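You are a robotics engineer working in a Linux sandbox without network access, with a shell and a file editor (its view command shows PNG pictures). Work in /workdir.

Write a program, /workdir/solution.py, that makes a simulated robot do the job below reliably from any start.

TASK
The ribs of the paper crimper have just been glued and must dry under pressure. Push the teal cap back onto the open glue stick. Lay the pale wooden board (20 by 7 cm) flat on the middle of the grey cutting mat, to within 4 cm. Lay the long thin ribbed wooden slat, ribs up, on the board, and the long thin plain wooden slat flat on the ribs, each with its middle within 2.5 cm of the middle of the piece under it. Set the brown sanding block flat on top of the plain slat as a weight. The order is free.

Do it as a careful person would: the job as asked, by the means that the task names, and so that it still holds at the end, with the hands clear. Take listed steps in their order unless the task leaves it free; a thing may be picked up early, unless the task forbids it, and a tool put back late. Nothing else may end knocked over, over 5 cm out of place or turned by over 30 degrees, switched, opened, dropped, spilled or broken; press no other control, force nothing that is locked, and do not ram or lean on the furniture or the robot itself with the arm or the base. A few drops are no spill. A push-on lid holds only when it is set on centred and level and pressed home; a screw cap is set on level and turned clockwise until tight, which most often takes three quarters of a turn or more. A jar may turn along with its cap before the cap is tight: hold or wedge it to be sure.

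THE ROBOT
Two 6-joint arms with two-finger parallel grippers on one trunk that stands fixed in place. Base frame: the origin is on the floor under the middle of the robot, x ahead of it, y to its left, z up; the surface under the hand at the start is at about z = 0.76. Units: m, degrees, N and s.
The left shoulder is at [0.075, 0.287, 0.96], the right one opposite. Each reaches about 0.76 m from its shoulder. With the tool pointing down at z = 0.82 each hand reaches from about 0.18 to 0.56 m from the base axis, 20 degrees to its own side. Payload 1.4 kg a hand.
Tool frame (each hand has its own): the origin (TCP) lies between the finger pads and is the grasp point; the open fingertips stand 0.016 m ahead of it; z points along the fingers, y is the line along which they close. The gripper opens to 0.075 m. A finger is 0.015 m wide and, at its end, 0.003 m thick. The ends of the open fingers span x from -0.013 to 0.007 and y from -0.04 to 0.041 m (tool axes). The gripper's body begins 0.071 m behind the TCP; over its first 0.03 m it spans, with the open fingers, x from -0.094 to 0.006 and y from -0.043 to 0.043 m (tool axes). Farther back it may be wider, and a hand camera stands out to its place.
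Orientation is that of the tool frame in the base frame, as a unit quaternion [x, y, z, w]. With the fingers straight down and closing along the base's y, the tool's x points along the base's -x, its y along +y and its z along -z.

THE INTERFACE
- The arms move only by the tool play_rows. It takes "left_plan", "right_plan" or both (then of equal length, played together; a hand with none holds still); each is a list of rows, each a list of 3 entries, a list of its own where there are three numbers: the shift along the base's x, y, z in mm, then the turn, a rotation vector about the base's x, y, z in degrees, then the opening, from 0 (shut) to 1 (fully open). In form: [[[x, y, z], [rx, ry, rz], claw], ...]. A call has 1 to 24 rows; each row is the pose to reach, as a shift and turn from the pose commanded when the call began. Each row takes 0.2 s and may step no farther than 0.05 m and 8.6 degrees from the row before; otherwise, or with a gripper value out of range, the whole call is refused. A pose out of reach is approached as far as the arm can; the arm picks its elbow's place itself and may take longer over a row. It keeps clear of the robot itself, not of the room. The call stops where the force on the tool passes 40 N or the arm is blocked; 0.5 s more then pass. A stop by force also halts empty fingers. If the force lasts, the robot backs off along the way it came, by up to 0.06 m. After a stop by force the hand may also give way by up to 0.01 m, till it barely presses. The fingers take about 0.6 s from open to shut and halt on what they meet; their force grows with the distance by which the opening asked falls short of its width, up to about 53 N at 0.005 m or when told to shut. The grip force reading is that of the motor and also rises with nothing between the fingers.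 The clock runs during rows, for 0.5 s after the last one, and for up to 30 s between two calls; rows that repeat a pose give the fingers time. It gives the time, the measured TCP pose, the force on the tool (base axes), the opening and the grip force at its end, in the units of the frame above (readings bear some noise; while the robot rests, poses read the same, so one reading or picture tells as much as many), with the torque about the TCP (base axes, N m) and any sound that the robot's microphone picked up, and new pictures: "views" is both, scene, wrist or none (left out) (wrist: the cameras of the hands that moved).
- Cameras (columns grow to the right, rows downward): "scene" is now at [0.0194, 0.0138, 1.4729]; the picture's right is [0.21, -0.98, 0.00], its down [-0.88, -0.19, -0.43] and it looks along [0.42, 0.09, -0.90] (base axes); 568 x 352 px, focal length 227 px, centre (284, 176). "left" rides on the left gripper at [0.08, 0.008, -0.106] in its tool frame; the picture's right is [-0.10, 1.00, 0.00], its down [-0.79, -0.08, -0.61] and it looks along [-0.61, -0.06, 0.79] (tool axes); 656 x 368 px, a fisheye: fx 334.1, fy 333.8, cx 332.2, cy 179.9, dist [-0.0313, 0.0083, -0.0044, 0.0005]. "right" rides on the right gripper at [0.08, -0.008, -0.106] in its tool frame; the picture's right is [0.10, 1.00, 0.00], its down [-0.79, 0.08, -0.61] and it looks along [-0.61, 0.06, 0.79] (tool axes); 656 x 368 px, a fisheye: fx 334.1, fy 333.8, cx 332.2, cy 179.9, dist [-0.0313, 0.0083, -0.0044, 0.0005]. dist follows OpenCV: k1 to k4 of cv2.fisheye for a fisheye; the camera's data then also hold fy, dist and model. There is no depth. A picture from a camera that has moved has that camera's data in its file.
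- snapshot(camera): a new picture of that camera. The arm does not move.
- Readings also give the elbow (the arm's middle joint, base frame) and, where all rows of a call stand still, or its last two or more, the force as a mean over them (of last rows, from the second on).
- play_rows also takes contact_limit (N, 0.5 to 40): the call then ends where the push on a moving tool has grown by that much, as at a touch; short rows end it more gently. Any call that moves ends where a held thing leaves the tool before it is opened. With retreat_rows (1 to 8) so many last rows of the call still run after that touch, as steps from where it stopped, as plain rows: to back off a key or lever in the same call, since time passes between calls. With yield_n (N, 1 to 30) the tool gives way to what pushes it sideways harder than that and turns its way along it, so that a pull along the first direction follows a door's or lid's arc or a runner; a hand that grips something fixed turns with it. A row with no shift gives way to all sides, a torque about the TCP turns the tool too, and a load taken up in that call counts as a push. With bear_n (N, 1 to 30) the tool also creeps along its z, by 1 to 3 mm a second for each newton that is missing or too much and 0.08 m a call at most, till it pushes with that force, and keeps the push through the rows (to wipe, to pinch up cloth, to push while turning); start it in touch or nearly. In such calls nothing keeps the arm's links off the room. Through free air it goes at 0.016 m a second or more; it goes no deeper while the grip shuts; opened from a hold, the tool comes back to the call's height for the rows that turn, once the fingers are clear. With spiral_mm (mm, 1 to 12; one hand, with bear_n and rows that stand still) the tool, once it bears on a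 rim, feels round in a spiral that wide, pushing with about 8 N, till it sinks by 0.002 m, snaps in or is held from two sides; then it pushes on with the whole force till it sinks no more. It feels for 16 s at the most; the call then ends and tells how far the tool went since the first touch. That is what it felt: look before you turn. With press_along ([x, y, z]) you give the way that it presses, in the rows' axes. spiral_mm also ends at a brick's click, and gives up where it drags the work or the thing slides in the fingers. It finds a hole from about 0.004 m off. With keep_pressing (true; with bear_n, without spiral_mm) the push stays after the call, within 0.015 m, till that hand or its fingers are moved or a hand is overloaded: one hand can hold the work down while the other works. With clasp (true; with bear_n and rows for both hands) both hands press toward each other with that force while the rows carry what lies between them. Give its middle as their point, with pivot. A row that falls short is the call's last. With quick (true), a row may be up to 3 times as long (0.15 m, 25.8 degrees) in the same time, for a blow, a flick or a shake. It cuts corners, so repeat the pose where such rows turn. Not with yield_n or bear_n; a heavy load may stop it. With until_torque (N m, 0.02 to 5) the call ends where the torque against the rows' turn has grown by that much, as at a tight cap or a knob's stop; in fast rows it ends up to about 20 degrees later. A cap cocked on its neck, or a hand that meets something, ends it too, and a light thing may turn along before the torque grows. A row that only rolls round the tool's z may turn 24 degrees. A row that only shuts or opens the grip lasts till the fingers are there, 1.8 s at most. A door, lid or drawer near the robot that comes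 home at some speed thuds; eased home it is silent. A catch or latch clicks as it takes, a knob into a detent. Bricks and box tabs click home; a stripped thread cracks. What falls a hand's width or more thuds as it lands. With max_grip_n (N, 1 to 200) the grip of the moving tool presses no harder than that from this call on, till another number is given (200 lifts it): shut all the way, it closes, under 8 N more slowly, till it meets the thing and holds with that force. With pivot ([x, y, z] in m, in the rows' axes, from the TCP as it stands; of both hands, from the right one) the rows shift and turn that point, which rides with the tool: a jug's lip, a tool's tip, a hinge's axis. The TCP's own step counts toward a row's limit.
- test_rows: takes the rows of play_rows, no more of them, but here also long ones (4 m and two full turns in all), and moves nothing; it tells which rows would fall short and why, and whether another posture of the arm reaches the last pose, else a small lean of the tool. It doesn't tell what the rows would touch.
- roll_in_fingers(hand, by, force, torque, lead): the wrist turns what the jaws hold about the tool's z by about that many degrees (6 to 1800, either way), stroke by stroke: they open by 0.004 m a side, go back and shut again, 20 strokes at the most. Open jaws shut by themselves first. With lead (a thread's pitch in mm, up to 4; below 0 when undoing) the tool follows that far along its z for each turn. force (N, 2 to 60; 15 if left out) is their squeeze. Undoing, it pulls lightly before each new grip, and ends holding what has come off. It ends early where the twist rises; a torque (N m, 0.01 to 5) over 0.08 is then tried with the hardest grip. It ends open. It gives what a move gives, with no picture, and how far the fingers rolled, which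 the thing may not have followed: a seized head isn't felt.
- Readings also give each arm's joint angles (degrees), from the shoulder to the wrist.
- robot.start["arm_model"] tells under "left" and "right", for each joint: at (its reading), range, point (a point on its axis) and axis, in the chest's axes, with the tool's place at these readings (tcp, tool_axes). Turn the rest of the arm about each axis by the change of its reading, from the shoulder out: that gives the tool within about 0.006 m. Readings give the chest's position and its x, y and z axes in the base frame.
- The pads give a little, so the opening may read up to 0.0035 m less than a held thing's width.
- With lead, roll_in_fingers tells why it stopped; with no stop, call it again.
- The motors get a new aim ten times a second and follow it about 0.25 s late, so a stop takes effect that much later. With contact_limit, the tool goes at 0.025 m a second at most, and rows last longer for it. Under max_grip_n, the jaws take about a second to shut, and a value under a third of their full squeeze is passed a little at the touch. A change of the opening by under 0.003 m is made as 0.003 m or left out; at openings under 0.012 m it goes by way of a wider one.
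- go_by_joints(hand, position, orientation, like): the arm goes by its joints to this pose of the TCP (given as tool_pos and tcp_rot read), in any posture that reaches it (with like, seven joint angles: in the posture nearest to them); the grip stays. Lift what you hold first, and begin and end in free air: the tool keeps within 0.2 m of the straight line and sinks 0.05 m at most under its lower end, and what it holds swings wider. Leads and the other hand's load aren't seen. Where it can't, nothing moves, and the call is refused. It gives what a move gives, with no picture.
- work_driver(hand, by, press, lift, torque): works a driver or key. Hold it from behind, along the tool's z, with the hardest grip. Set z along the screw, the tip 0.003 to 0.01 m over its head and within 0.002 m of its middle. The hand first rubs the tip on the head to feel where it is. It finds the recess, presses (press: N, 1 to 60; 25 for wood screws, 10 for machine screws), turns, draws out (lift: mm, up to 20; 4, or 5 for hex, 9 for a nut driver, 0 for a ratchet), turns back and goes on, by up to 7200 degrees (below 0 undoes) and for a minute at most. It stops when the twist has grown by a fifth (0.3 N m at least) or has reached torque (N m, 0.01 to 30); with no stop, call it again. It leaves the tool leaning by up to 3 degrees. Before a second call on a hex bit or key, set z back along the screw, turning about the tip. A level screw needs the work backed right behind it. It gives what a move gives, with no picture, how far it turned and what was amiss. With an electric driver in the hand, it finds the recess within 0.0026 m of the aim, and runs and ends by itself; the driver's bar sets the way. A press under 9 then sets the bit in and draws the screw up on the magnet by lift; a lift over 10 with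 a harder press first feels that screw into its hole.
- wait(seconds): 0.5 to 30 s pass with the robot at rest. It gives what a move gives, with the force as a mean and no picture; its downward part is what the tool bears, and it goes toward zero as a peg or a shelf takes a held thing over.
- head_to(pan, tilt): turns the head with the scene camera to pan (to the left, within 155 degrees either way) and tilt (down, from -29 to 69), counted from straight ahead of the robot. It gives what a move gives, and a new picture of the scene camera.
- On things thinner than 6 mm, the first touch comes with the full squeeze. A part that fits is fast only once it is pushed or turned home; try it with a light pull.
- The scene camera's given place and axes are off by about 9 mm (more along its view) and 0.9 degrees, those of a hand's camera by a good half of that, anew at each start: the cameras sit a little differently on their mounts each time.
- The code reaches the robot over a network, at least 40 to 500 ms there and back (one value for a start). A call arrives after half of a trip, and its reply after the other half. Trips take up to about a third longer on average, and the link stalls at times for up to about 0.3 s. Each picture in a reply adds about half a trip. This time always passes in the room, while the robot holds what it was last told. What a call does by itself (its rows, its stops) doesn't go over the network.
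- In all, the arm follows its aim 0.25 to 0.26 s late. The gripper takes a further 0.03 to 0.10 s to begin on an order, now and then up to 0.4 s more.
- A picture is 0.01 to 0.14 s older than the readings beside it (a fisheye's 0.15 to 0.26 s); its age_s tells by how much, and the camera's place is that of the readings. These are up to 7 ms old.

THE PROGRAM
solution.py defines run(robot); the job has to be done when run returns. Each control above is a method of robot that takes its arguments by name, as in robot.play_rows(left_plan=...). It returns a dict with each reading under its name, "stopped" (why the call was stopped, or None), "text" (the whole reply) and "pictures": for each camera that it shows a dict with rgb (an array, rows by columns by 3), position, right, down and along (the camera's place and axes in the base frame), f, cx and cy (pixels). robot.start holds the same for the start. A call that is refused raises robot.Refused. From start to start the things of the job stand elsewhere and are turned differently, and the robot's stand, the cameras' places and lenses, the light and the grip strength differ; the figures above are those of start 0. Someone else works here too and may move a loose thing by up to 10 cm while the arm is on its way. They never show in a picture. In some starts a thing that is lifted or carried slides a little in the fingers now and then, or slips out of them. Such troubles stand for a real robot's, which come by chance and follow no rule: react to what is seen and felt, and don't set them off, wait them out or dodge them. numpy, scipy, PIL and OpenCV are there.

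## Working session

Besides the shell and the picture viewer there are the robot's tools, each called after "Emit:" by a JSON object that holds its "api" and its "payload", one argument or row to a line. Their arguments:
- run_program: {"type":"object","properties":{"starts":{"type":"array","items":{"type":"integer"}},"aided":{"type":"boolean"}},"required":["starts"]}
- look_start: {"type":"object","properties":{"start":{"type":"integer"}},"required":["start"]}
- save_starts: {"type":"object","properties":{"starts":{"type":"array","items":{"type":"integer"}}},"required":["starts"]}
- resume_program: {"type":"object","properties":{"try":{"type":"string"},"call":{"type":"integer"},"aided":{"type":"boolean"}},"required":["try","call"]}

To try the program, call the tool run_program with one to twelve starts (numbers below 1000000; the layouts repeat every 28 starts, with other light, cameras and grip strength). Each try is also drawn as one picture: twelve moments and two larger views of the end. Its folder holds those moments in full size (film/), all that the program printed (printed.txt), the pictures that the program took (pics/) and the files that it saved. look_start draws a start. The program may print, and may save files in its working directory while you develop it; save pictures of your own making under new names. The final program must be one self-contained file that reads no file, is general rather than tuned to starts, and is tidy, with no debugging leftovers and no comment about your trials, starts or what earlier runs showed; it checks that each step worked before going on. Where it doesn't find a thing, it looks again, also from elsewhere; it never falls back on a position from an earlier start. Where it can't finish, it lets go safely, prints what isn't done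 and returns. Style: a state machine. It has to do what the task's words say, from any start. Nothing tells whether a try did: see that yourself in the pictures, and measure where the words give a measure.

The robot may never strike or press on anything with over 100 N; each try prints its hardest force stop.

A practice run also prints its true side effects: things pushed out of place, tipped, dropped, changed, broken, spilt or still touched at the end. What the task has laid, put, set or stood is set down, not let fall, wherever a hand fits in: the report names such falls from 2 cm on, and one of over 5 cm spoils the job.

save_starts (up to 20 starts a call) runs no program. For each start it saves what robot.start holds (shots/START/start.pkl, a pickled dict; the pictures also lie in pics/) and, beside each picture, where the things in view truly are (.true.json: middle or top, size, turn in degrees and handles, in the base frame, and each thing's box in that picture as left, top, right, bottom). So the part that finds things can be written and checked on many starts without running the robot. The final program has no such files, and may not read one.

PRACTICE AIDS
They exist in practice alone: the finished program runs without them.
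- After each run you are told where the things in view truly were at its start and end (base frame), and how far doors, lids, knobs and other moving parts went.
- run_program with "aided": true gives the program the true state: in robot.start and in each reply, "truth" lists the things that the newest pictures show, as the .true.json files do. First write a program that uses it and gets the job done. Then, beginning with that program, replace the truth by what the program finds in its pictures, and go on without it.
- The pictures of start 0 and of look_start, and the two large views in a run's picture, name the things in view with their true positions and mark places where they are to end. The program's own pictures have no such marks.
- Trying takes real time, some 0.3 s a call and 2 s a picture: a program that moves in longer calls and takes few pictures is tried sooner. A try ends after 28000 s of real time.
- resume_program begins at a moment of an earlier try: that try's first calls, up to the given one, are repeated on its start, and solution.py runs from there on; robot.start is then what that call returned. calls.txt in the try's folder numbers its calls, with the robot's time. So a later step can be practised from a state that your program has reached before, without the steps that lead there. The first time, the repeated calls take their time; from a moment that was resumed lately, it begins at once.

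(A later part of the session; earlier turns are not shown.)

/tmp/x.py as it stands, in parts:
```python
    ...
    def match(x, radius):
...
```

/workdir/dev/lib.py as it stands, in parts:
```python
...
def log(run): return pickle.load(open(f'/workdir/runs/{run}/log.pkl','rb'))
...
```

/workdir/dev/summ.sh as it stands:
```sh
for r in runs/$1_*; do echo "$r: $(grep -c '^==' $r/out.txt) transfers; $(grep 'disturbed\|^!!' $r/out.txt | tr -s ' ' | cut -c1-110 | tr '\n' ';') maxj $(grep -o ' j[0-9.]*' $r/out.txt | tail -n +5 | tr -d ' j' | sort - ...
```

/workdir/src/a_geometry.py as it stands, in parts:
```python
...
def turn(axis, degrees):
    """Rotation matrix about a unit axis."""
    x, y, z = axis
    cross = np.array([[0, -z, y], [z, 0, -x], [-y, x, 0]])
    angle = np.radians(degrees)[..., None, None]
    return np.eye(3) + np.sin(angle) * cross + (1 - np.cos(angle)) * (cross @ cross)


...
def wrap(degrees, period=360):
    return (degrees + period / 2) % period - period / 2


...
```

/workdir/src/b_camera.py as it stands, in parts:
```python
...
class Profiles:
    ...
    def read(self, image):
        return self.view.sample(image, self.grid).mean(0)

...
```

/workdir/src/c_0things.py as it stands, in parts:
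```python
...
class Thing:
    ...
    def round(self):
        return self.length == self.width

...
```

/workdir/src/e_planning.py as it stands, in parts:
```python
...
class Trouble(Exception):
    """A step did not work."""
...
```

Emit:
{"api": "run_program", "payload": {
  "starts": [152,153,154,157,158,159,160,161,163,165,166,167],
  "aided": true
}}

```text
start 152: the program ran to its end; ended at 554 s after 271 calls; force stops 0; side effects: none; picture: runs/040_start152/film.png
truly, at the start (base frame, m): glue stick middle [0.45, 0.127, 0.806], turned -83.0 degrees; scrap board middle [0.424, -0.134, 0.768], turned 144.0 degrees; cutting mat top [0.482, -0.017, 0.762], turned -45.0 degrees; three-rib crimper slat middle [0.681, -0.135, 0.762], turned 45.0 degrees; spare slat middle [0.348, 0.249, 0.762], turned 45.0 degrees; sanding block middle [0.498, 0.024, 0.777], turned -73.0 degrees; glue stick cap middle [0.297, -0.057, 0.774], turned -45.0 degrees; cutting mat middle [0.482, -0.017, 0.761], turned -45.0 degrees
truly, at the end (base frame, m): glue stick middle [0.45, 0.127, 0.806], turned -83.0 degrees; scrap board middle [0.481, -0.017, 0.768], turned -179.0 degrees; cutting mat top [0.481, -0.017, 0.762], turned -45.0 degrees; three-rib crimper slat middle [0.48, -0.016, 0.776], turned 1.0 degrees; spare slat middle [0.482, -0.017, 0.78], turned 1.0 degrees; sanding block middle [0.479, -0.017, 0.797], turned 1.0 degrees; glue stick cap middle [0.45, 0.127, 0.844], turned -29.0 degrees
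truly, parts that move: pen button slides from 0 (shut) to 5 (open) mm: -0 at the start, -0 to -0 on the way, -0 at the end; spring clamp arm turns from 0 (shut) to 36 (open) degrees: -0 at the start, -0 to -0 on the way, -0 at the end; spring clamp arm turns from 0 (shut) to 36 (open) degrees: -0 at the start, -0 to -0 on the way, -0 at the end; spring clamp arm turns from 0 (shut) to 36 (open) degrees: -0 at the start, -0 to -0 on the way, -0 at the end
GRASP: the ribbed slat is not held: the fingers are 0 mm apart
Done: the cap is on, and the board, both slats and the block are stacked on the mat.

start 153: the program ran to its end; ended at 773 s after 347 calls; force stops 0; side effects: none; picture: runs/040_start153/film.png
truly, at the start (base frame, m): glue stick middle [0.349, 0.069, 0.806], turned -72.0 degrees; scrap board middle [0.388, -0.141, 0.768], turned -15.0 degrees; cutting mat top [0.446, 0.019, 0.762], turned -45.0 degrees; three-rib crimper slat middle [0.704, -0.146, 0.762], turned 45.0 degrees; spare slat middle [0.245, 0.104, 0.762], turned 45.0 degrees; sanding block middle [0.469, 0.088, 0.777], turned 142.0 degrees; glue stick cap middle [0.262, -0.021, 0.774], turned -45.0 degrees; cutting mat middle [0.446, 0.019, 0.761], turned -45.0 degrees; pen button middle [0.576, -0.41, 0.767], slid to -0.0 (shut 0.0, open 0.005); ballpoint pen middle [0.629, -0.371, 0.768], turned -144.0 degrees
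truly, at the end (base frame, m): glue stick middle [0.35, 0.07, 0.806], turned -72.0 degrees; scrap board middle [0.446, 0.02, 0.768], turned 31.0 degrees; three-rib crimper slat middle [0.445, 0.021, 0.776], turned 31.0 degrees; spare slat middle [0.447, 0.022, 0.78], turned -149.0 degrees; sanding block middle [0.445, 0.022, 0.797], turned -149.0 degrees; glue stick cap middle [0.35, 0.07, 0.844], turned -91.0 degrees; finished prop bag middle [0.601, 0.53, 0.783]; ballpoint pen middle [0.629, -0.371, 0.768], turned -144.0 degrees
truly, parts that move: pen button slides from 0 (shut) to 5 (open) mm: -0 at the start, -0 to -0 on the way, -0 at the end; spring clamp arm turns from 0 (shut) to 36 (open) degrees: -0 at the start, -0 to -0 on the way, -0 at the end; spring clamp arm turns from 0 (shut) to 36 (open) degrees: -0 at the start, -0 to -0 on the way, -0 at the end; spring clamp arm turns from 0 (shut) to 36 (open) degrees: -0 at the start, -0 to -0 on the way, -0 at the end
GRASP: the right arm was stopped: stopped in row 4 (right hand): the held thing left the tool; the commanded pose is now the measured one
GRASP: the right arm was stopped: stopped in row 4 (right hand): the held thing left the tool; the commanded pose is now the measured one
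CARRY: the left arm was stopped: stopped in row 7 (left hand): the held thing left the tool; the commanded pose is now the measured one
CARRY: the right arm was stopped: stopped in row 9 (right hand): the held thing left the tool; the commanded pose is now the measured one
Done: the cap is on, and the board, both slats and the block are stacked on the mat.

start 154: the program ran to its end; ended at 479 s after 241 calls; force stops 0; side effects: none; picture: runs/040_start154/film.png
truly, at the start (base frame, m): glue stick middle [0.415, 0.029, 0.806], turned -59.0 degrees; scrap board middle [0.494, -0.153, 0.768], turned -112.0 degrees; cutting mat top [0.517, 0.019, 0.762], turned -45.0 degrees; three-rib crimper slat middle [0.772, -0.161, 0.762], turned 45.0 degrees; spare slat middle [0.43, 0.228, 0.762], turned 45.0 degrees; sanding block middle [0.602, 0.157, 0.777], turned 83.0 degrees; glue stick cap middle [0.332, -0.021, 0.774], turned -45.0 degrees; cutting mat middle [0.517, 0.019, 0.761], turned -45.0 degrees
truly, at the end (base frame, m): glue stick middle [0.415, 0.029, 0.806], turned -59.0 degrees; scrap board middle [0.516, -0.008, 0.768], turned -160.0 degrees; cutting mat top [0.517, 0.019, 0.762], turned -45.0 degrees; three-rib crimper slat middle [0.515, -0.008, 0.776], turned 21.0 degrees; spare slat middle [0.517, -0.007, 0.78], turned 20.0 degrees; sanding block middle [0.514, -0.007, 0.797], turned -159.0 degrees; glue stick cap middle [0.415, 0.029, 0.844], turned -109.0 degrees
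truly, parts that move: pen button slides from 0 (shut) to 5 (open) mm: -0 at the start, -0 to -0 on the way, -0 at the end; spring clamp arm turns from 0 (shut) to 36 (open) degrees: -0 at the start, -0 to -0 on the way, -0 at the end; spring clamp arm turns from 0 (shut) to 36 (open) degrees: -0 at the start, -0 to -0 on the way, -0 at the end; spring clamp arm turns from 0 (shut) to 36 (open) degrees: -0 at the start, -0 to -0 on the way, -0 at the end
Done: the cap is on, and the board, both slats and the block are stacked on the mat.

start 157: the program ran to its end; ended at 457 s after 222 calls; force stops 0; side effects: none; picture: runs/040_start157/film.png
truly, at the start (base frame, m): glue stick middle [0.399, -0.004, 0.806], turned 69.0 degrees; scrap board middle [0.506, -0.175, 0.768], turned 81.0 degrees; cutting mat top [0.482, -0.088, 0.762], turned -45.0 degrees; three-rib crimper slat middle [0.663, -0.356, 0.762], turned 45.0 degrees; spare slat middle [0.298, 0.026, 0.762], turned 45.0 degrees; sanding block middle [0.505, 0.064, 0.777], turned 106.0 degrees; glue stick cap middle [0.297, -0.127, 0.774], turned -45.0 degrees; cutting mat middle [0.482, -0.088, 0.761], turned -45.0 degrees; finished prop bag middle [0.637, 0.424, 0.783]; ballpoint pen middle [0.665, -0.477, 0.768], turned -144.0 degrees
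truly, at the end (base frame, m): glue stick middle [0.399, -0.004, 0.806], turned 69.0 degrees; scrap board middle [0.48, -0.113, 0.768], turned -10.0 degrees; three-rib crimper slat middle [0.48, -0.113, 0.776], turned -10.0 degrees; spare slat middle [0.476, -0.114, 0.78], turned -10.0 degrees; sanding block middle [0.476, -0.114, 0.797], turned 170.0 degrees; glue stick cap middle [0.399, -0.004, 0.844], turned 14.0 degrees; cutting mat middle [0.482, -0.088, 0.761], turned -45.0 degrees
truly, parts that move: pen button slides from 0 (shut) to 5 (open) mm: -0 at the start, -0 to -0 on the way, -0 at the end; spring clamp arm turns from 0 (shut) to 36 (open) degrees: -0 at the start, -0 to -0 on the way, -0 at the end; spring clamp arm turns from 0 (shut) to 36 (open) degrees: -0 at the start, -0 to -0 on the way, -0 at the end; spring clamp arm turns from 0 (shut) to 36 (open) degrees: -0 at the start, -0 to -0 on the way, -0 at the end
Done: the cap is on, and the board, both slats and the block are stacked on the mat.

start 158: the program ran to its end; ended at 474 s after 245 calls; force stops 0; side effects: none; picture: runs/040_start158/film.png
truly, at the start (base frame, m): glue stick middle [0.365, -0.133, 0.806], turned 143.0 degrees; scrap board middle [0.474, -0.162, 0.768], turned 61.0 degrees; cutting mat top [0.482, -0.017, 0.762], turned -45.0 degrees; three-rib crimper slat middle [0.598, -0.275, 0.762], turned 45.0 degrees; spare slat middle [0.312, 0.153, 0.762], turned 45.0 degrees; sanding block middle [0.487, 0.012, 0.777], turned 45.0 degrees; glue stick cap middle [0.297, -0.057, 0.774], turned -45.0 degrees; cutting mat middle [0.482, -0.017, 0.761], turned -45.0 degrees; ballpoint pen middle [0.665, -0.406, 0.768], turned -144.0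 degrees
truly, at the end (base frame, m): glue stick middle [0.365, -0.133, 0.806], turned 143.0 degrees; scrap board middle [0.479, -0.018, 0.768], turned 9.0 degrees; three-rib crimper slat middle [0.48, -0.017, 0.776], turned 10.0 degrees; spare slat middle [0.476, -0.018, 0.78], turned 10.0 degrees; sanding block middle [0.476, -0.018, 0.797], turned 10.0 degrees; glue stick cap middle [0.365, -0.133, 0.844], turned -46.0 degrees
truly, parts that move: pen button slides from 0 (shut) to 5 (open) mm: -0 at the start, -0 to -0 on the way, -0 at the end; spring clamp arm turns from 0 (shut) to 36 (open) degrees: -0 at the start, -0 to -0 on the way, -0 at the end; spring clamp arm turns from 0 (shut) to 36 (open) degrees: -0 at the start, -0 to -0 on the way, -0 at the end; spring clamp arm turns from 0 (shut) to 36 (open) degrees: -0 at the start, -0 to -0 on the way, -0 at the end
Done: the cap is on, and the board, both slats and the block are stacked on the mat.

start 159: the program ran to its end; ended at 572 s after 259 calls; force stops 0; side effects: none; picture: runs/040_start159/film.png
truly, at the start (base frame, m): glue stick middle [0.429, 0.032, 0.806], turned 13.0 degrees; scrap board middle [0.471, -0.089, 0.768], turned 83.0 degrees; cutting mat top [0.482, -0.017, 0.762], turned -45.0 degrees; three-rib crimper slat middle [0.66, -0.308, 0.762], turned 45.0 degrees; spare slat middle [0.363, 0.177, 0.762], turned 45.0 degrees; sanding block middle [0.542, 0.138, 0.777], turned 39.0 degrees; glue stick cap middle [0.297, -0.057, 0.774], turned -45.0 degrees; cutting mat middle [0.482, -0.017, 0.761], turned -45.0 degrees
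truly, at the end (base frame, m): glue stick middle [0.429, 0.032, 0.806], turned 13.0 degrees; scrap board middle [0.492, -0.025, 0.768], turned 0.0 degrees; three-rib crimper slat middle [0.492, -0.024, 0.776], turned 0.0 degrees; spare slat middle [0.49, -0.025, 0.78], turned 0.0 degrees; sanding block middle [0.491, -0.025, 0.797], turned 0.0 degrees; glue stick cap middle [0.429, 0.032, 0.844], turned -29.0 degrees
truly, parts that move: pen button slides from 0 (shut) to 5 (open) mm: -0 at the start, -0 to -0 on the way, -0 at the end; spring clamp arm turns from 0 (shut) to 36 (open) degrees: -0 at the start, -0 to -0 on the way, -0 at the end; spring clamp arm turns from 0 (shut) to 36 (open) degrees: -0 at the start, -0 to -0 on the way, -0 at the end; spring clamp arm turns from 0 (shut) to 36 (open) degrees: -0 at the start, -0 to -0 on the way, -0 at the end
Done: the cap is on, and the board, both slats and the block are stacked on the mat.

start 160: the program ran to its end; ended at 606 s after 269 calls; force stops 0; side effects: none; picture: runs/040_start160/film.png
truly, at the start (base frame, m): glue stick middle [0.359, 0.035, 0.806], turned 52.0 degrees; scrap board middle [0.415, -0.085, 0.768], turned 164.0 degrees; cutting mat top [0.479, -0.002, 0.762], turned -90.0 degrees; three-rib crimper slat middle [0.542, -0.309, 0.762], turned 0.0 degrees; spare slat middle [0.388, 0.274, 0.762], turned 0.0 degrees; sanding block middle [0.573, 0.077, 0.777], turned 113.0 degrees; glue stick cap middle [0.32, 0.1, 0.774], turned -90.0 degrees; ballpoint pen middle [0.333, -0.407, 0.768], turned 171.0 degrees; cutting mat middle [0.479, -0.002, 0.761], turned -90.0 degrees; pen button middle [0.268, -0.397, 0.767], slid to -0.0 (shut 0.0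, open 0.005); pink bag print middle [0.437, -0.551, 0.771], its own corners [[0.257, -0.733, 0.76], [0.671, -0.653, 0.76], [0.616, -0.369, 0.76], [0.202, -0.449, 0.76]], 100% lying open
truly, at the end (base frame, m): glue stick middle [0.36, 0.035, 0.806], turned 52.0 degrees; scrap board middle [0.477, -0.003, 0.768], turned 130.0 degrees; cutting mat top [0.479, -0.003, 0.762], turned -90.0 degrees; three-rib crimper slat middle [0.475, -0.003, 0.776], turned -50.0 degrees; spare slat middle [0.472, -0.003, 0.78], turned -50.0 degrees; sanding block middle [0.471, -0.004, 0.797], turned 130.0 degrees; pen button middle [0.268, -0.397, 0.767], slid to -0.0 (shut 0.0, open 0.005); ballpoint pen middle [0.333, -0.407, 0.768], turned 171.0 degrees; pink bag print middle [0.437, -0.551, 0.771], its own corners [[0.257, -0.733, 0.76], [0.671, -0.653, 0.76], [0.616, -0.369, 0.76], [0.202, -0.449, 0.76]], 100% lying open; glue stick cap middle [0.36, 0.035, 0.844], turned -94.0 degrees
truly, parts that move: pen button slides from 0 (shut) to 5 (open) mm: -0 at the start, -0 to -0 on the way, -0 at the end; spring clamp arm turns from 0 (shut) to 36 (open) degrees: -0 at the start, -0 to -0 on the way, -0 at the end; spring clamp arm turns from 0 (shut) to 36 (open) degrees: -0 at the start, -0 to -0 on the way, -0 at the end; spring clamp arm turns from 0 (shut) to 36 (open) degrees: -0 at the start, -0 to -0 on the way, -0 at the end
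GRASP: the right arm was stopped: stopped in row 4 (right hand): the held thing left the tool; the commanded pose is now the measured one
CARRY: the right arm was stopped: stopped in row 4 (right hand): the held thing left the tool; the commanded pose is now the measured one
Done: the cap is on, and the board, both slats and the block are stacked on the mat.

start 161: the program ran to its end; ended at 451 s after 246 calls; force stops 0; side effects: none; picture: runs/040_start161/film.png
truly, at the start (base frame, m): glue stick middle [0.49, 0.066, 0.806], turned -94.0 degrees; scrap board middle [0.458, -0.156, 0.768], turned -2.0 degrees; cutting mat top [0.517, 0.019, 0.762], turned -45.0 degrees; three-rib crimper slat middle [0.73, -0.042, 0.762], turned 45.0 degrees; spare slat middle [0.373, 0.265, 0.762], turned 45.0 degrees; sanding block middle [0.588, 0.063, 0.777], turned -138.0 degrees; glue stick cap middle [0.332, -0.021, 0.774], turned -45.0 degrees; cutting mat middle [0.517, 0.019, 0.761], turned -45.0 degrees
truly, at the end (base frame, m): glue stick middle [0.49, 0.066, 0.806], turned -94.0 degrees; scrap board middle [0.516, -0.008, 0.768], turned 60.0 degrees; cutting mat top [0.517, 0.019, 0.762], turned -45.0 degrees; three-rib crimper slat middle [0.514, -0.009, 0.776], turned 60.0 degrees; spare slat middle [0.515, -0.007, 0.78], turned 60.0 degrees; sanding block middle [0.514, -0.009, 0.797], turned -120.0 degrees
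truly, parts that move: pen button slides from 0 (shut) to 5 (open) mm: -0 at the start, -0 to -0 on the way, -0 at the end; spring clamp arm turns from 0 (shut) to 36 (open) degrees: -0 at the start, -0 to -0 on the way, -0 at the end; spring clamp arm turns from 0 (shut) to 36 (open) degrees: -0 at the start, -0 to -0 on the way, -0 at the end; spring clamp arm turns from 0 (shut) to 36 (open) degrees: -0 at the start, -0 to -0 on the way, -0 at the end
Done: the cap is on, and the board, both slats and the block are stacked on the mat.

start 163: the program ran to its end; ended at 494 s after 244 calls; force stops 0; side effects: none; picture: runs/040_start163/film.png
truly, at the start (base frame, m): glue stick middle [0.242, -0.045, 0.806], turned -30.0 degrees; scrap board middle [0.549, -0.113, 0.768], turned 49.0 degrees; cutting mat top [0.482, -0.017, 0.762], turned -45.0 degrees; three-rib crimper slat middle [0.665, -0.264, 0.762], turned 45.0 degrees; spare slat middle [0.269, 0.12, 0.762], turned 45.0 degrees; sanding block middle [0.53, 0.108, 0.777], turned -77.0 degrees; glue stick cap middle [0.297, -0.057, 0.774], turned -45.0 degrees; cutting mat middle [0.482, -0.017, 0.761], turned -45.0 degrees; ballpoint pen middle [0.665, -0.406, 0.768], turned -144.0 degrees
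truly, at the end (base frame, m): glue stick middle [0.242, -0.045, 0.806], turned -30.0 degrees; scrap board middle [0.482, -0.017, 0.768], turned -10.0 degrees; cutting mat top [0.482, -0.017, 0.762], turned -45.0 degrees; three-rib crimper slat middle [0.48, -0.017, 0.776], turned -10.0 degrees; spare slat middle [0.479, -0.017, 0.78], turned 170.0 degrees; sanding block middle [0.477, -0.017, 0.797], turned -10.0 degrees; glue stick cap middle [0.242, -0.045, 0.844], turned 1.0 degrees
truly, parts that move: pen button slides from 0 (shut) to 5 (open) mm: -0 at the start, -0 to -0 on the way, -0 at the end; spring clamp arm turns from 0 (shut) to 36 (open) degrees: -0 at the start, -0 to -0 on the way, -0 at the end; spring clamp arm turns from 0 (shut) to 36 (open) degrees: -0 at the start, -0 to -0 on the way, -0 at the end; spring clamp arm turns from 0 (shut) to 36 (open) degrees: -0 at the start, -0 to -0 on the way, -0 at the end
Done: the cap is on, and the board, both slats and the block are stacked on the mat.

start 165: the program ran to its end; ended at 479 s after 241 calls; force stops 0; side effects: none; picture: runs/040_start165/film.png
truly, at the start (base frame, m): glue stick middle [0.48, -0.098, 0.806], turned -66.0 degrees; scrap board middle [0.384, -0.218, 0.768], turned 87.0 degrees; cutting mat top [0.482, -0.088, 0.762], turned -45.0 degrees; three-rib crimper slat middle [0.664, -0.231, 0.762], turned 45.0 degrees; spare slat middle [0.401, 0.127, 0.762], turned 45.0 degrees; sanding block middle [0.527, 0.127, 0.777], turned 57.0 degrees; glue stick cap middle [0.297, -0.127, 0.774], turned -45.0 degrees; cutting mat middle [0.482, -0.088, 0.761], turned -45.0 degrees
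truly, at the end (base frame, m): glue stick middle [0.474, -0.134, 0.806], turned -66.0 degrees; scrap board middle [0.461, -0.07, 0.768], turned -10.0 degrees; cutting mat top [0.482, -0.088, 0.762], turned -45.0 degrees; three-rib crimper slat middle [0.461, -0.069, 0.776], turned -10.0 degrees; spare slat middle [0.458, -0.071, 0.78], turned -10.0 degrees; sanding block middle [0.458, -0.071, 0.797], turned -10.0 degrees; glue stick cap middle [0.474, -0.134, 0.844], turned -104.0 degrees; cutting mat middle [0.482, -0.088, 0.761], turned -45.0 degrees
truly, parts that move: pen button slides from 0 (shut) to 5 (open) mm: -0 at the start, -0 to -0 on the way, -0 at the end; spring clamp arm turns from 0 (shut) to 36 (open) degrees: -0 at the start, -0 to -0 on the way, -0 at the end; spring clamp arm turns from 0 (shut) to 36 (open) degrees: -0 at the start, -0 to -0 on the way, -0 at the end; spring clamp arm turns from 0 (shut) to 36 (open) degrees: -0 at the start, -0 to -0 on the way, -0 at the end
Done: the cap is on, and the board, both slats and the block are stacked on the mat.

start 166: the program ran to its end; ended at 498 s after 266 calls; force stops 0; side effects: none; picture: runs/040_start166/film.png
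truly, at the start (base frame, m): glue stick middle [0.508, 0.059, 0.806], turned -134.0 degrees; scrap board middle [0.492, -0.066, 0.768], turned 111.0 degrees; cutting mat top [0.482, -0.017, 0.762], turned -45.0 degrees; three-rib crimper slat middle [0.687, -0.148, 0.762], turned 45.0 degrees; spare slat middle [0.441, 0.25, 0.762], turned 45.0 degrees; sanding block middle [0.608, 0.109, 0.777], turned 96.0 degrees; glue stick cap middle [0.297, -0.057, 0.774], turned -45.0 degrees; cutting mat middle [0.482, -0.017, 0.761], turned -45.0 degrees
truly, at the end (base frame, m): glue stick middle [0.509, 0.059, 0.806], turned -134.0 degrees; scrap board middle [0.463, -0.036, 0.768], turned -30.0 degrees; three-rib crimper slat middle [0.463, -0.036, 0.776], turned -30.0 degrees; spare slat middle [0.463, -0.037, 0.78], turned -30.0 degrees; sanding block middle [0.462, -0.037, 0.797], turned 150.0 degrees
truly, parts that move: pen button slides from 0 (shut) to 5 (open) mm: -0 at the start, -0 to -0 on the way, -0 at the end; spring clamp arm turns from 0 (shut) to 36 (open) degrees: -0 at the start, -0 to -0 on the way, -0 at the end; spring clamp arm turns from 0 (shut) to 36 (open) degrees: -0 at the start, -0 to -0 on the way, -0 at the end; spring clamp arm turns from 0 (shut) to 36 (open) degrees: -0 at the start, -0 to -0 on the way, -0 at the end
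Done: the cap is on, and the board, both slats and the block are stacked on the mat.

start 167: the program ran to its end; ended at 528 s after 268 calls; force stops 0; side effects: none; picture: runs/040_start167/film.png
truly, at the start (base frame, m): glue stick middle [0.349, 0.006, 0.806], turned 163.0 degrees; scrap board middle [0.479, -0.122, 0.768], turned 72.0 degrees; cutting mat top [0.482, -0.017, 0.762], turned -45.0 degrees; three-rib crimper slat middle [0.743, -0.203, 0.762], turned 45.0 degrees; spare slat middle [0.283, 0.192, 0.762], turned 45.0 degrees; sanding block middle [0.462, 0.075, 0.777], turned -67.0 degrees; glue stick cap middle [0.297, -0.057, 0.774], turned -45.0 degrees; cutting mat middle [0.482, -0.017, 0.761], turned -45.0 degrees; ballpoint pen middle [0.665, -0.406, 0.768], turned -144.0 degrees
truly, at the end (base frame, m): glue stick middle [0.349, 0.007, 0.806], turned 163.0 degrees; scrap board middle [0.48, -0.016, 0.768], turned 110.0 degrees; cutting mat top [0.482, -0.017, 0.762], turned -45.0 degrees; three-rib crimper slat middle [0.478, -0.018, 0.776], turned 111.0 degrees; spare slat middle [0.478, -0.018, 0.78], turned 110.0 degrees; sanding block middle [0.477, -0.017, 0.797], turned -70.0 degrees; glue stick cap middle [0.349, 0.007, 0.844], turned -76.0 degrees
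truly, parts that move: pen button slides from 0 (shut) to 5 (open) mm: -0 at the start, -0 to -0 on the way, -0 at the end; spring clamp arm turns from 0 (shut) to 36 (open) degrees: -0 at the start, -0 to -0 on the way, -0 at the end; spring clamp arm turns from 0 (shut) to 36 (open) degrees: -0 at the start, -0 to -0 on the way, -0 at the end; spring clamp arm turns from 0 (shut) to 36 (open) degrees: -0 at the start, -0 to -0 on the way, -0 at the end
Done: the cap is on, and the board, both slats and the block are stacked on the mat.
```

```bash
cd /workdir; sh dev/summ.sh 040 | cut -c1-260; grep -h "tips" runs/040*/out.txt runs/039*/out.txt | awk '{for(i=1;i<=NF;i++) if($i=="tips") printf "%s ", $(i+1)}'; echo; grep -B3 -A5 "HEARD/STOP.*left the" runs/040_start153/out.txt runs/040_start160/out.txt -h | cut -c1-170
```

```text
runs/040_start152: 7 transfers; !! grasp Trouble('the ribbed slat is not held: the fingers are 0 mm apart') call 141; maxj 2.7 3.3  doubts 0
runs/040_start153: 10 transfers; !! grasp Trouble('the right arm was stopped: stopped in row 4 (right hand): the held thing left the tool; the ;!! grasp Trouble('the right arm was stopped: stopped in row 4 (right hand): the held thing left the tool; the ;!! ca
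runs/040_start154: 6 transfers;  maxj 3.3 4.1  doubts 0
runs/040_start157: 5 transfers;  maxj 3.1 3.7  doubts 0
runs/040_start158: 6 transfers;  maxj 2.9 4.6  doubts 0
runs/040_start159: 6 transfers;  maxj 2.9 5.2  doubts 0
runs/040_start160: 8 transfers; !! grasp Trouble('the right arm was stopped: stopped in row 4 (right hand): the held thing left the tool; the ; disturbed [('board', 73)];!! carry Trouble('the right arm was stopped: stopped in row 4 (right hand): the held thing
runs/040_start161: 6 transfers;  maxj 2.4 2.6  doubts 0
runs/040_start163: 6 transfers;  disturbed [('ribbed slat', 97)]; maxj 2.1 2.4  doubts 6
runs/040_start165: 6 transfers;  maxj 2.3 2.8  doubts 0
runs/040_start166: 6 transfers;  maxj 3.9 4.2  doubts 0
runs/040_start167: 6 transfers;  maxj 2.7 2.8  doubts 0
4.9 5.0 3.9 1.3 4.4 4.4 4.2 3.5 5.1 5.1 4.6 2.8 1.2 4.5 3.4 4.0 4.0 2.7 5.3 4.5 3.1 2.4 2.8 3.1 5.3 1.2 3.5 3.1 4.4 5.3 5.3 4.2 4.6 5.6 3.3 5.4 3.9 4.3 4.7 5.0 
== board right tilt 14 lean 0 off -3 cost 0.0 [ 0.363 -0.135  0.762] -15 -> [0.422 0.024 0.762] 30 2s t=222 call 93
   look 20 r appro 410/416 j1.9 *board[-0.2  0.8  0.   0.4  0. ] 
   look 21 r appro 358/364 j0.9 *board[-0.3  0.8  0.   0.3  0. ] 
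   HEARD/STOP grasp None stopped in row 4 (right hand): the held thing left the tool; the commanded pose is now the measured one 251.0 [array([ 0.4, -0.4, -0.1]), array([
!! grasp Trouble('the right arm was stopped: stopped in row 4 (right hand): the held thing left the tool; the commanded pose is now the measured one') call 106
   look 22 s surve  
== board right tilt 14 lean 0 off -3 cost 0.0 [ 0.36  -0.137  0.762] -16 -> [0.422 0.024 0.762] 30 60s t=263 call 112
   look 23 r appro 415/419 j1.4 *board[ 0.2  0.9  0.  -0.3  0. ] 
   look 24 r appro 360/364 j0.5 *board[-0.2  1.   0.  -0.4  0. ] 
   HEARD/STOP grasp None stopped in row 4 (right hand): the held thing left the tool; the commanded pose is now the measured one 310.0 [array([0.2, 0.5, 0.5]), array([-0.
!! grasp Trouble('the right arm was stopped: stopped in row 4 (right hand): the held thing left the tool; the commanded pose is now the measured one') call 123
   look 25 s surve  
== board left tilt 25 lean 0 off -5 cost 0.5 [ 0.357 -0.138  0.762] -15 -> [0.422 0.024 0.762] 30 49s t=322 call 129
   look 26 l appro 470/478 j3.8 *board[ 0.6  0.3  0.  -0.1  0. ] 
   look 27 l appro 398/400 j2.0 *board[ 0.   0.4  0.  -0.2  0. ] 
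   look 28 l grasp 329/330 j1.7 *board[ 0.4  0.5 -0.2  0.4  1. ] op59.2 
   HEARD/STOP carry None stopped in row 7 (left hand): the held thing left the tool; the commanded pose is now the measured one 379.6 [array([-0.9,  0.1, -0.5]), array([0
!! carry Trouble('the left arm was stopped: stopped in row 7 (left hand): the held thing left the tool; the commanded pose is now the measured one') call 144
   look 29 s surve  ~board55 
== board left tilt 20 lean 0 off -4 cost 0.2 [ 0.361 -0.111  0.762] -10 -> [0.422 0.024 0.762] 30 31s t=396 call 151
   look 30 l appro 426/438 j1.9 *board[-0.4  0.5  0.   0.4  0. ] 
   look 31 l appro 400/402 j1.8 *board[-0.8  0.4  0.   0.4  0. ] 
--
   look 39 r appro 168/169 j1.3 *ribbed[-0.8  1.   0.5 -0.   0. ] 
   touch [ 2.3 -0.8 -0.7] aim depth -6.9 F [ 4.5 -0.1  2.6]
   look 40 r grasp 105/107 j0.4 *ribbed[ 0.   1.7  0.8 -0.5  1. ] op18.2 
   HEARD/STOP carry None stopped in row 9 (right hand): the held thing left the tool; the commanded pose is now the measured one 515.6 [array([-0.2, -0.6,  0.1]), array([
!! carry Trouble('the right arm was stopped: stopped in row 9 (right hand): the held thing left the tool; the commanded pose is now the measured one') call 203
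   look 41 s surve  ~ribbed30 
== ribbed slat right tilt 25 lean 0 off -64 cost 1.0 [ 0.632 -0.11   0.76 ] -141 -> [0.421 0.025 0.774] -150 2s t=529 call 209
   look 42 r appro 301/302 j1.0 *ribbed[-1.5  1.9  0.5 -0.3  0. ] 
   look 43 r appro 187/187 j0.5 *ribbed[-1.   1.   0.5 -0.3  0. ] 
--
== board right tilt 14 lean 0 off -3 cost 0.1 [ 0.412 -0.09   0.762] -16 -> [ 0.475 -0.006  0.762] -50 42s t=131 call 55
   look 12 r appro 339/356 j1.8 *board[-0.4  0.4  0.  -0.3  0. ] 
   look 13 r appro 298/308 j2.8 *board[-0.2  0.5  0.  -0.3  0. ] 
   HEARD/STOP grasp None stopped in row 4 (right hand): the held thing left the tool; the commanded pose is now the measured one 175.1 [array([-0.1,  0.8,  1.1]), array([
!! grasp Trouble('the right arm was stopped: stopped in row 4 (right hand): the held thing left the tool; the commanded pose is now the measured one') call 68
   look 14 s surve  
== board right tilt 14 lean 0 off -3 cost 0.1 [ 0.408 -0.092  0.762] -16 -> [ 0.475 -0.006  0.762] -50 45s t=190 call 74
   look 15 r appro 336/353 j1.0 *board[-0.5  0.7  0.  -0.4  0. ] 
   look 16 r appro 277/302 j1.6 ~board73 *board[-1.   0.6  0.  -0.3  0. ] 
--
   look 17 r appro 346/346 j1.2 *board[-0.5  0.6  0.  -0.3  0. ] 
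   look 18 r appro 262/267 j0.7 *board[-0.3  0.6  0.  -0.3  0. ] 
   look 19 r grasp 200/204 j1.3 *board[ 0.2  0.2 -0.2 -0.4  1. ] op59.2 
   HEARD/STOP carry None stopped in row 4 (right hand): the held thing left the tool; the commanded pose is now the measured one 260.5 [array([-0.1, -1. ,  0.4]), array([
!! carry Trouble('the right arm was stopped: stopped in row 4 (right hand): the held thing left the tool; the commanded pose is now the measured one') call 96
   look 20 s surve  ~board19 
== board left tilt 30 lean 0 off -6 cost 0.7 [ 0.471 -0.114  0.762] -16 -> [ 0.475 -0.006  0.762] -50 11s t=275 call 102
   look 21 l appro 303/307 j4.0 *board[-0.9  0.6  0.  -0.2  0. ] 
   look 22 l appro 228/232 j2.3 *board[-0.3  0.8  0.  -0.3  0. ] 
```

```bash
cd /workdir; cat src/f_motion.py; sed -n 1,197p src/d_arm.py
```

```text
# ---------------------------------------------------------------- moving

FAST, CAREFUL, SLOW = 0.022, 0.012, 0.003
PARKED = {"left": Pose(np.array([0.22, 0.44, 1.0]), tool_axes(30, 10)),
          "right": Pose(np.array([0.25, -0.34, 1.02]), tool_axes(-5, 10))}


class Driver:
    """Moves the arms, keeping track of what each was last told."""

    def __init__(self, robot, arms):
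        self.robot, self.arms = robot, arms
        self.heard = ""

    def read(self, reply):
        for arm in self.arms:
            arm.read(reply)
        self.heard += str(reply.get("heard") or "")

    def play(self, arm, aims, **options):
        steps = arm.forward(np.array(aims)).minus(arm.forward(arm.aim))
        rows = [[(1000 * step[:3]).tolist(), step[3:].tolist(), float(arm.claw)] for step in steps]
        reply = self.robot.play_rows(**{f"{arm.name}_plan": rows}, views="none", **options)
        self.read(reply)
        arm.aim = aims[-1]
        if reply["stopped"] or "out of reach" in reply["text"]:
            arm.aim = arm.joints
            raise Trouble(f"the {arm.name} arm was stopped: {reply['stopped'] or 'out of reach'}")

    def settle(self):
        """Waits till the arms are at rest, since pictures are older than the readings."""
        for _ in range(4):
            before = [arm.joints for arm in self.arms]
            self.read(self.robot.wait(seconds=0.5))
            if all(abs(arm.joints - joints).max() < 0.3 for arm, joints in zip(self.arms, before)):
                break

    def follow(self, arm, poses, pace):
        """Goes through stacked tool poses at `pace` m a row, easing in and out and leading the joints' friction."""
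        path = np.vstack([arm.joints, arm.joints_for(poses)[0]])
        tools = arm.forward(path)
        steps = tools[1:].minus(tools[:-1])
        turns = np.maximum(norm(steps[:, 3:]), 0.7 * abs(np.diff(path, axis=0)).max(1))
        marks = np.r_[0, np.cumsum(np.maximum(norm(steps[:, :3]) / pace, turns / min(3.8, 800 * pace)))]
        calls = int(marks[-1] // 22) + 1
        u = np.linspace(0, 1, max(3, int(marks[-1] / calls) + 2))[1:]
        for call in range(calls):
            times = marks[-1] * (call + u - 0.6 * np.sin(2 * np.pi * u) / (2 * np.pi)) / calls
            aims, lead, before = [], arm.aim - arm.joints, arm.joints
            for joints in np.stack([np.interp(times, marks, column) for column in path.T], 1):
                lead, before = np.clip(lead + 5 * (joints - before), -JOINT_LAG, JOINT_LAG), joints
                aims.append(joints + lead)
            self.play(arm, aims + aims[-1:])

    def line(self, arm, goal, pace):
        start = arm.pose
        self.follow(arm, start.nudged(np.linspace(0, 1, 13)[1:, None] * goal.minus(start)), pace)

    def reach(self, arm, goal, pace):
        self.line(arm, goal, pace)
        self.creep(arm, goal)

    def creep(self, arm, goal):
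        """Makes up for what the joints' friction has left undone, without passing the goal."""
        for _ in range(3):
            if norm(arm.pose.p - goal.p) > 0.0018:
                aim = arm.aim + 0.8 * (arm.joints_for(goal)[0] - arm.joints)
                self.play(arm, [(arm.aim + aim) / 2, aim, aim])

    def steer(self, arm, aim, pose):
        """Takes a new aim, corrected so as to keep the tool straight over the pose."""
        drift = arm.joints - arm.joints_for(pose.shifted((arm.pose.p[2] - pose.p[2]) * Z))[0]
        aim = aim - 0.6 * drift
        self.play(arm, [(arm.aim + aim) / 2, aim, aim])

    def lower(self, arm, pose, more):
        """Lowers the aim by some metres more, wherever the tool gets to."""
        self.steer(arm, arm.inverse(arm.forward(arm.aim).shifted(-more * Z)), pose)

    def press(self, arm, pose, more):
        """Presses straight down by some newtons more."""
        tool, points, axes = arm.chain(arm.joints)
        self.steer(arm, arm.aim + np.degrees(np.cross(axes, tool.p - points) @ (-more * Z) / JOINT_STIFFNESS), pose)

    def relax(self, arm):
        """Takes back a push."""
        aim = arm.joints + np.clip(arm.aim - arm.joints, -JOINT_LAG, JOINT_LAG)
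        self.play(arm, [arm.aim + (aim - arm.aim) * u for u in (0.3, 0.6, 1, 1)])

    def touch_down(self, arm, goal, deepest):
        """Lowers the hand to the goal and on, till it is held up; gives how far over the goal that is."""
        self.line(arm, goal.shifted(-0.003 * Z), SLOW)
        for depth in np.arange(0.003, deepest, 0.002):
            over = arm.pose.p[2] - goal.p[2]
            if over + depth > 0.002 and (over < 0.0015 or depth > 0.008):
                return over
            self.lower(arm, goal, 0.002)
        raise Trouble("the hand finds nothing to rest on")

    def grip(self, arm, opening, squeeze=None):
        arm.claw = min(opening / FULL_OPENING, 1.0)
        self.play(arm, [arm.aim] * 3, **({"max_grip_n": squeeze} if squeeze else {}))


# ---------------------------------------------------------------- arms and hands

UPPER_ARM, FOREARM, WRIST, HAND, CRANK, SHOULDER = 0.264, np.array([0.245, 0.0, 0.06]), 0.074, 0.1663, 0.044, 0.02
MOVING_JOINTS = [0, 1, 3, 4, 5, 6]
JOINT_LAG = np.array([0.2, 0.62, 0.5, 0.55, 0.35, 0.4])
JOINT_STIFFNESS = np.array([80, 80, 80, 12, 10, 10])
STRAIGHT_ELBOW, FOLDED_ELBOW = 14, 146
HAND_WEIGHT_AT = np.array([-0.04, 0, -0.1])
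FULL_OPENING = 0.075
# Outline of a finger as its hand's camera sees it: x, distance outside the pad, z.
FINGER_OUTLINE = np.array([[8.3, 23.5, -57.5], [7.6, 6.1, -14.2], [7.1, 1.7, 12.9],
                           [5.0, 0, 15.7], [-6.4, 0, 16.1], [-36.1, 0, -23.0]]) / 1000
FINGER_ROOT = np.array([[9, 0, -70], [9, 30, -70], [-72, 0, -70], [-72, 30, -70]]) / 1000
FINGERTIP = np.array([0.0, 0.0, 0.014])


def on_finger(points, side, opening):
    return (points + [0, opening / 2, 0]) * [1, side, 1]


class Arm:
    """An arm's kinematics, with the errors of its readings learnt from pictures of the mat.

    The learnt state: joint offsets (6), give under weight (6), shift of the base (3), turn of
    the camera about the fingertips (3), and a small pose error (6) that only holds nearby.
    """

    SPREAD = np.r_[1.5, 2.5, 2.5, 3.5, 2, 3, 1e-3, 1, 1.5, 2, 2, 1e-3, [0.015] * 3, [0.25] * 3, [6e-4] * 3, [0.1] * 3]
    USUAL = np.r_[np.zeros(6), 0, 1.4, 1.5, 3.0, 5.0, 0, np.zeros(12)]
    NEARBY = slice(18, 24)

    def __init__(self, name, start):
        model = start["arm_model"][name]
        self.name, self.side = name, 1 if name == "left" else -1
        self.base = np.array(start["chest position"]) + [*model["point"][0][:2], model["point"][1][2]]
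        self.limits = np.array(model["range"])[MOVING_JOINTS]
        self.limits[2, 1] = FOLDED_ELBOW
        self.state, self.covariance = self.USUAL.copy(), np.diag(self.SPREAD ** 2)
        self.joints = None
        self.read(start)
        self.aim, self.claw = self.joints, 1.0
        self.mount = self.forward(self.joints).inverse() @ View(start["pictures"][name]).pose
        self.mount_information = np.diag(1 / np.array([0.004] * 3 + [0.35] * 3) ** 2)
        self.mount_information[:3, :3] -= 0.88 / 0.004 ** 2 * np.outer(self.mount.R[:, 2], self.mount.R[:, 2])
        self.finger_fits = 0
        self.calibrated = False

    def read(self, reply):
        rotation = Rotation.from_quat(reply[f"{self.name}_tcp_rot"]).as_matrix()
        joints = self.inverse(Pose(np.array(reply[f"{self.name}_tool_pos"]), rotation))
        told = np.array(reply[f"{self.name}_joint angles"])[MOVING_JOINTS]
        if abs(joints - told).max() > 1:
            joints = told
        if self.joints is not None:
            self._forget(np.exp(-np.linalg.norm(joints - self.joints) / 25))
        self.joints = joints
        self.opening = reply[f"{self.name}_opening"]

    def _forget(self, kept):
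        factor = np.ones(len(self.state))
        factor[self.NEARBY] = kept
        self.state = self.state * factor
        self.covariance = self.covariance * np.outer(factor, factor) + np.diag((1 - factor ** 2) * self.SPREAD ** 2)

    def chain(self, joints):
        """The tool's pose, and a point on each joint's axis with that axis."""
        side = self.side
        links = [(np.zeros(3), -side * Z, 0), (SHOULDER * X, Y, 0), (UPPER_ARM * Z, Y, 90),
                 (FOREARM, Y, 0), (WRIST * X, side * Z, 90), (np.zeros(3), -side * X, 0)]
        p, R, points, axes = self.base, np.eye(3), [], []
        for k, (link, axis, zero) in enumerate(links):
            p, R = p + R @ link, R @ turn(axis, joints[..., k] - zero)
            points.append(p + np.zeros(R.shape[:-1]))
            axes.append(R @ axis)
        return Pose(p + R @ [HAND, 0, -CRANK], R @ turn(Y, 90)), np.stack(points, -2), np.stack(axes, -2)

    def forward(self, joints):
        return self.chain(joints)[0]

    def inverse(self, pose):
        """Joint angles for a pose; beyond its reach the elbow is straight."""
        wrist = pose.p - pose.R @ [CRANK, 0, HAND] - self.base
        facing = bearing(wrist)
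        R = turn(Z, -facing) @ pose.R
        pitch = 90 - np.degrees(np.arctan2(R[..., 0, 2], -R[..., 2, 2]))
        yaw = np.degrees(np.arcsin(np.clip(R[..., 1, 2], -1, 1)))
        R = turn(Z, -yaw) @ turn(Y, -pitch) @ R
        roll = np.degrees(np.arctan2(R[..., 1, 0], -R[..., 2, 0]))
        out = norm(wrist[..., :2]) - SHOULDER - WRIST * np.cos(np.radians(pitch))
        up = wrist[..., 2] + WRIST * np.sin(np.radians(pitch))
        forearm = norm(FOREARM)
        cosine = (out ** 2 + up ** 2 - UPPER_ARM ** 2 - forearm ** 2) / (2 * UPPER_ARM * forearm)
        bend = np.arccos(np.clip(cosine, -1, 1))
        raised = np.arctan2(forearm * np.sin(bend), UPPER_ARM + forearm * np.cos(bend))
        shoulder = np.degrees(np.arctan2(out, up) - raised)
        elbow = np.degrees(bend + np.arctan2(FOREARM[2], FOREARM[0]))
        return np.stack([-self.side * facing, shoulder, elbow, pitch + 90 - shoulder - elbow,
                         90 + self.side * yaw, -self.side * roll], -1)

    def _joint_errors(self, joints, state):
        tool, points, axes = self.chain(joints)
        lever = (tool.p + tool.R @ HAND_WEIGHT_AT)[..., None, :] - points
        return state[:6] + state[6:12] * np.cross(lever, axes)[..., 2]

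    def true_pose(self, joints, state=None):
        state = self.state if state is None else state
        tool = self.forward(joints + self._joint_errors(joints, state))
        return tool.shifted(state[12:15]).nudged(state[self.NEARBY])

    @property
    def pose(self):
        return self.true_pose(self.joints)

    def joints_for(self, pose):
        """Joint readings that put the tool truly at this pose, and the degrees left to their limits.

        An elbow that is nearly straight has little reach left to give, so its last degrees count less.
        """
        true = self.inverse(pose.nudged(-self.state[self.NEARBY]).shifted(-self.state[12:15]))
        joints = true - self._joint_errors(true - self.state[:6], self.state)
        spare = np.minimum(joints - self.limits[:, 0], self.limits[:, 1] - joints).min(-1)
        bend = np.minimum(true, joints)[..., 2] - STRAIGHT_ELBOW
        return joints, np.minimum(spare, bend * abs(bend) / 100)

    def platform(self):
        """The robot's platform where this arm's own guard, which goes by the readings, takes it to be."""
        near = Pose(np.array([0.24, 0.05 * self.side, 0.85]), tool_axes(-45 * self.side, 10))
        return PLATFORM.at(PLATFORM.pose.shifted(self.true_pose(self.inverse(near)).p - near.p))

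    def camera_in_tool(self, state=None):
        twist = from_rotvec((self.state if state is None else state)[15:18])
        return Pose(FINGERTIP - twist @ FINGERTIP, twist) @ self.mount

    def camera_pose(self, state=None):
        return self.true_pose(self.joints, state) @ self.camera_in_tool(state)

    def fit_fingers(self, view):
        """Finds where the camera sits on the hand from the outline of the empty fingers."""
        points, tangents, outward = [], [], []
        for side in (1, -1):
            corners = on_finger(FINGER_OUTLINE, side, self.opening)
            for a, b, count in zip(corners, corners[1:], (10, 12, 3, 6, 14)):
                points += [a + (b - a) * (k + 0.5) / count for k in range(count)]
                tangents += [unit(b - a)] * count
                outward += [side * unit(np.cross(a - self.mount.p, b - a))] * count
        points, tangents, outward = np.array(points), np.array(tangents), np.array(outward)

        def respond(scan):
            light = scan.read(view.light)
            return scan.rise(light) / 40 * (scan.at(light, -4) < 85)

        def marks_at(x, radius):
            normals = image_normals(view, points, tangents, outward, self.mount.nudged(x))[1]
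            return Marks(lambda y: view.project(points, self.mount.nudged(y)), normals, respond, np.ones(len(points)))

        depths = (0,) if self.finger_fits else (-0.02, -0.005, 0.01, 0.025)
        starts = [np.r_[depth * self.mount.R[:, 2], 0, 0, 0] for depth in depths]
        covariance = np.linalg.inv(self.mount_information)
        fits = [fit_edges(view, marks_at, covariance, POSE_STEPS, start, noise=1.0) for start in starts]
        fit = max(fits, key=lambda fit: fit.support)
        if fit.share > 0.5:
            self.mount = self.mount.nudged(fit.x)
            self.mount_information = self.mount_information + fit.information
            self.finger_fits += 1

    def hide_hand(self, view):
        camera = self.camera_in_tool()
        for side in (1, -1):
            for part in (FINGER_OUTLINE[1:], np.r_[FINGER_OUTLINE[[0, 1, 5]], FINGER_ROOT]):
                view.hide(view.project(on_finger(part, side, self.opening), camera), 2)
        body = [(x, y, z) for x in (-0.094, 0.006) for y in (-0.06, 0.06) for z in (-0.06, -0.1)]
        view.hide(view.project(body, camera), 2)

    def learn(self, view, mat, things):
        """Sets the view's pose from the readings and the mat, and improves the arm's model by it."""
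        view.pose = expected = self.camera_pose()
        slope = jacobian(lambda state: self.camera_pose(state).minus(expected), self.state, self.SPREAD * 1e-2)[1]
        best = None
        for doubt in (0.0, 0.015, 0.1) if self.calibrated else (0.0,):
            believed = self.covariance + doubt * np.diag(self.SPREAD ** 2)
            covariance = slope @ believed @ slope.T + np.diag(np.array([2e-4] * 3 + [0.04] * 3) ** 2)
            fit = register(view, mat, 2 * covariance, things, search=not self.calibrated)
            sound = fit.agreeing >= (25 if self.calibrated and not doubt else 80) and fit.share > 0.75
            if sound and (best is None or fit.support > 1.08 * best[0].support):
                best = fit, believed, covariance
            if best and best[0].share > 0.94:
                break
        if best:
            fit, believed, covariance = best
            precision = np.linalg.inv(covariance)
            gain = believed @ slope.T @ precision
            self.state = self.state + gain @ fit.x
            self.covariance = believed - gain @ (covariance - np.linalg.inv(precision + fit.information / 2)) @ gain.T
            view.pose = expected.nudged(fit.x)
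            self.calibrated = True
```

```bash
cd /workdir; cat > dev/t_drag.py <<'E'
exec(open('/workdir/dev/lib.py').read())
import re
rows=[]
for run in sys.argv[1:]:
    try: L=log(run)
    except Exception: continue
    txt=open(f'/workdir/runs/{run}/out.txt').read().splitlines()
    for i,line in enumerate(txt):
        if ' tips ' in line and ' set_d ' in txt[i-1] and ' relea ' in txt[i+1]:
            k=int(txt[i-1].split()[1]); a,b=L[k],L[k+1]; name=a['held'][0]
            under,own=('scrap board','three-rib crimper slat') if name.startswith('ribbed') else ('three-rib crimper slat','spare slat')
            ta,tb=a['T'][under],b['T'][under]; R=turn(Z,ta['yaw'])
            d=(np.array(tb['centre'])-ta['centre'])@R*1e3; o=(np.array(b['T'][own]['centre'])-tb['centre'])@R*1e3
            rows.append((float(line.split('tips ')[1].split()[0]),run,name[:5],d.round(),o.round(),wrap(b['T'][own]['yaw']-tb['yaw'],180),line.strip()[6:]))
for r in sorted(rows,key=lambda r:r[0]):
    if r[0]<3 or abs(r[3]).max()>1.5 or abs(r[4][1])>2.5: print(*r)
print(len(rows), np.std([r[4][1] for r in rows if r[2]=='plain']))
E
python3 dev/t_drag.py $(cd runs; ls -d 034_* 038_* 039_* 040_*)
```

```text
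1.2 039_start139 plain [0. 0. 0.] [0. 0. 4.] 1.0 [-0.6  0.1 -1.1] tips 1.2 F [-2.3  2.4 -0.3]
1.2 040_start160 ribbe [0. 0. 0.] [1. 2. 8.] 0.0 [-0.1 -1.1  1.6] tips 1.2 F [-1.5  0.1 -0.3]
1.3 040_start153 plain [-1.  1.  0.] [ 2. -0.  4.] 0.0 [ 0.1 -0.4 -0.5] tips 1.3 F [-1.9  1.8  0. ]
1.6 034_start134 plain [ 0. -8.  0.] [-4. 15.  2.] 0.0 [-0.9  1.8  0. ] tips 1.6 F [-3.   1.9 -0.2]
1.6 034_start135 ribbe [0. 0. 0.] [ 0. -1.  8.] 0.0 [-0.5 -1.7  2.8] tips 1.6 F [-1.3 -1.8 -0.6]
1.6 038_start164 plain [1. 2. 0.] [-3. -1.  4.] 1.0 [ 0.2  0.  -0.7] tips 1.6 F [-0.6  0.4  0.3]
2.4 040_start166 plain [0. 0. 0.] [-0. -1.  4.] 0.0 [-0.1  0.3  1.1] tips 2.4 F [-3.6  2.6  1.1]
2.5 034_start125 ribbe [0. 0. 0.] [-1.  1.  8.] 0.0 [-1.8 -0.8  2.7] tips 2.5 F [-2.8 -2.4  0.7]
2.7 038_start137 plain [ 0. -1.  0.] [0. 0. 4.] 0.0 [0.5 0.6 0.1] tips 2.7 F [1.5 1.1 1.4]
2.7 038_start162 ribbe [0. 0. 0.] [0. 1. 8.] 0.0 [-0.3 -0.1  3.3] tips 2.7 F [-2.3 -1.6  1.4]
2.7 040_start163 plain [0. 0. 0.] [-1. -0.  4.] 0.0 [-0.  -0.   0.7] tips 2.7 F [ 1.4 -0.6  0.7]
2.8 040_start159 plain [0. 0. 0.] [-2. -1.  4.] 0.0 [ 0.2 -0.4  1.7] tips 2.8 F [-4.7 -4.3  0. ]
2.8 040_start167 ribbe [0. 0. 0.] [-1.  3.  8.] 1.0 [0.1 2.  2.3] tips 2.8 F [-7.2 -0.1  0.5]
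2.9 034_start125 plain [0. 0. 0.] [ 1. -1.  4.] 0.0 [ 0.3 -0.3  1.4] tips 2.9 F [-0.7 -0.4  1.1]
74 2.6406387433674023
```

```bash
cd /workdir; python3 - <<'E'
import glob,collections,re
c=collections.Counter(); n=collections.Counter(); runs=0
for f in sorted(glob.glob('/workdir/runs/0*/out.txt')):
    if int(f.split('/')[-2][:3])<15: continue
    runs+=1; cur=None
    for l in open(f):
        if l.startswith('=='): cur=re.match(r'== (.*?) (left|right)',l).group(1); n[cur]+=1
        if l.startswith('!!') and cur:
            m=re.sub(r'\d+','N',l.split("Trouble(")[-1]); m='LEFT TOOL' if 'left the tool' in m else m[:60].strip()
            if 'no way' in m or 'not found' in m: continue
            c[cur,l.split()[1],m]+=1
print(runs,n)
for k,v in sorted(c.items()): print(v,k)
E
```

```text
145 Counter({'sanding block': 213, 'plain slat': 194, 'board': 185, 'ribbed slat': 184, 'cap': 148, 'glue stick': 22})
11 ('board', 'carry', 'LEFT TOOL')
1 ('board', 'grasp', "'the board is not held: the fingers are N mm apart') call N")
4 ('board', 'grasp', 'LEFT TOOL')
1 ('cap', 'grasp', "'the glue stick has been moved') call N")
1 ('glue stick', 'set_down', "'the glue stick was held up over its place') call N")
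2 ('plain slat', 'carry', "'the plain slat has swung in the fingers') call N")
3 ('plain slat', 'grasp', "'the plain slat is not held: the fingers are N mm apart') ca")
1 ('plain slat', 'set_down', "'the ribbed slat has been moved') call N")
1 ('ribbed slat', 'carry', "'the ribbed slat has swung in the fingers') call N")
1 ('ribbed slat', 'carry', 'LEFT TOOL')
1 ('ribbed slat', 'grasp', "'the fingers were held up over the ribbed slat') call N")
3 ('ribbed slat', 'grasp', "'the ribbed slat is not held: the fingers are N mm apart') c")
1 ('ribbed slat', 'grasp', "'the right arm was stopped: out of reach') call N")
2 ('ribbed slat', 'survey', "'the right arm was stopped: stopped in row N (right hand): t")
2 ('sanding block', 'carry', 'LEFT TOOL')
1 ('sanding block', 'grasp', "'the sanding block is not held: the fingers are N mm apart')")
```

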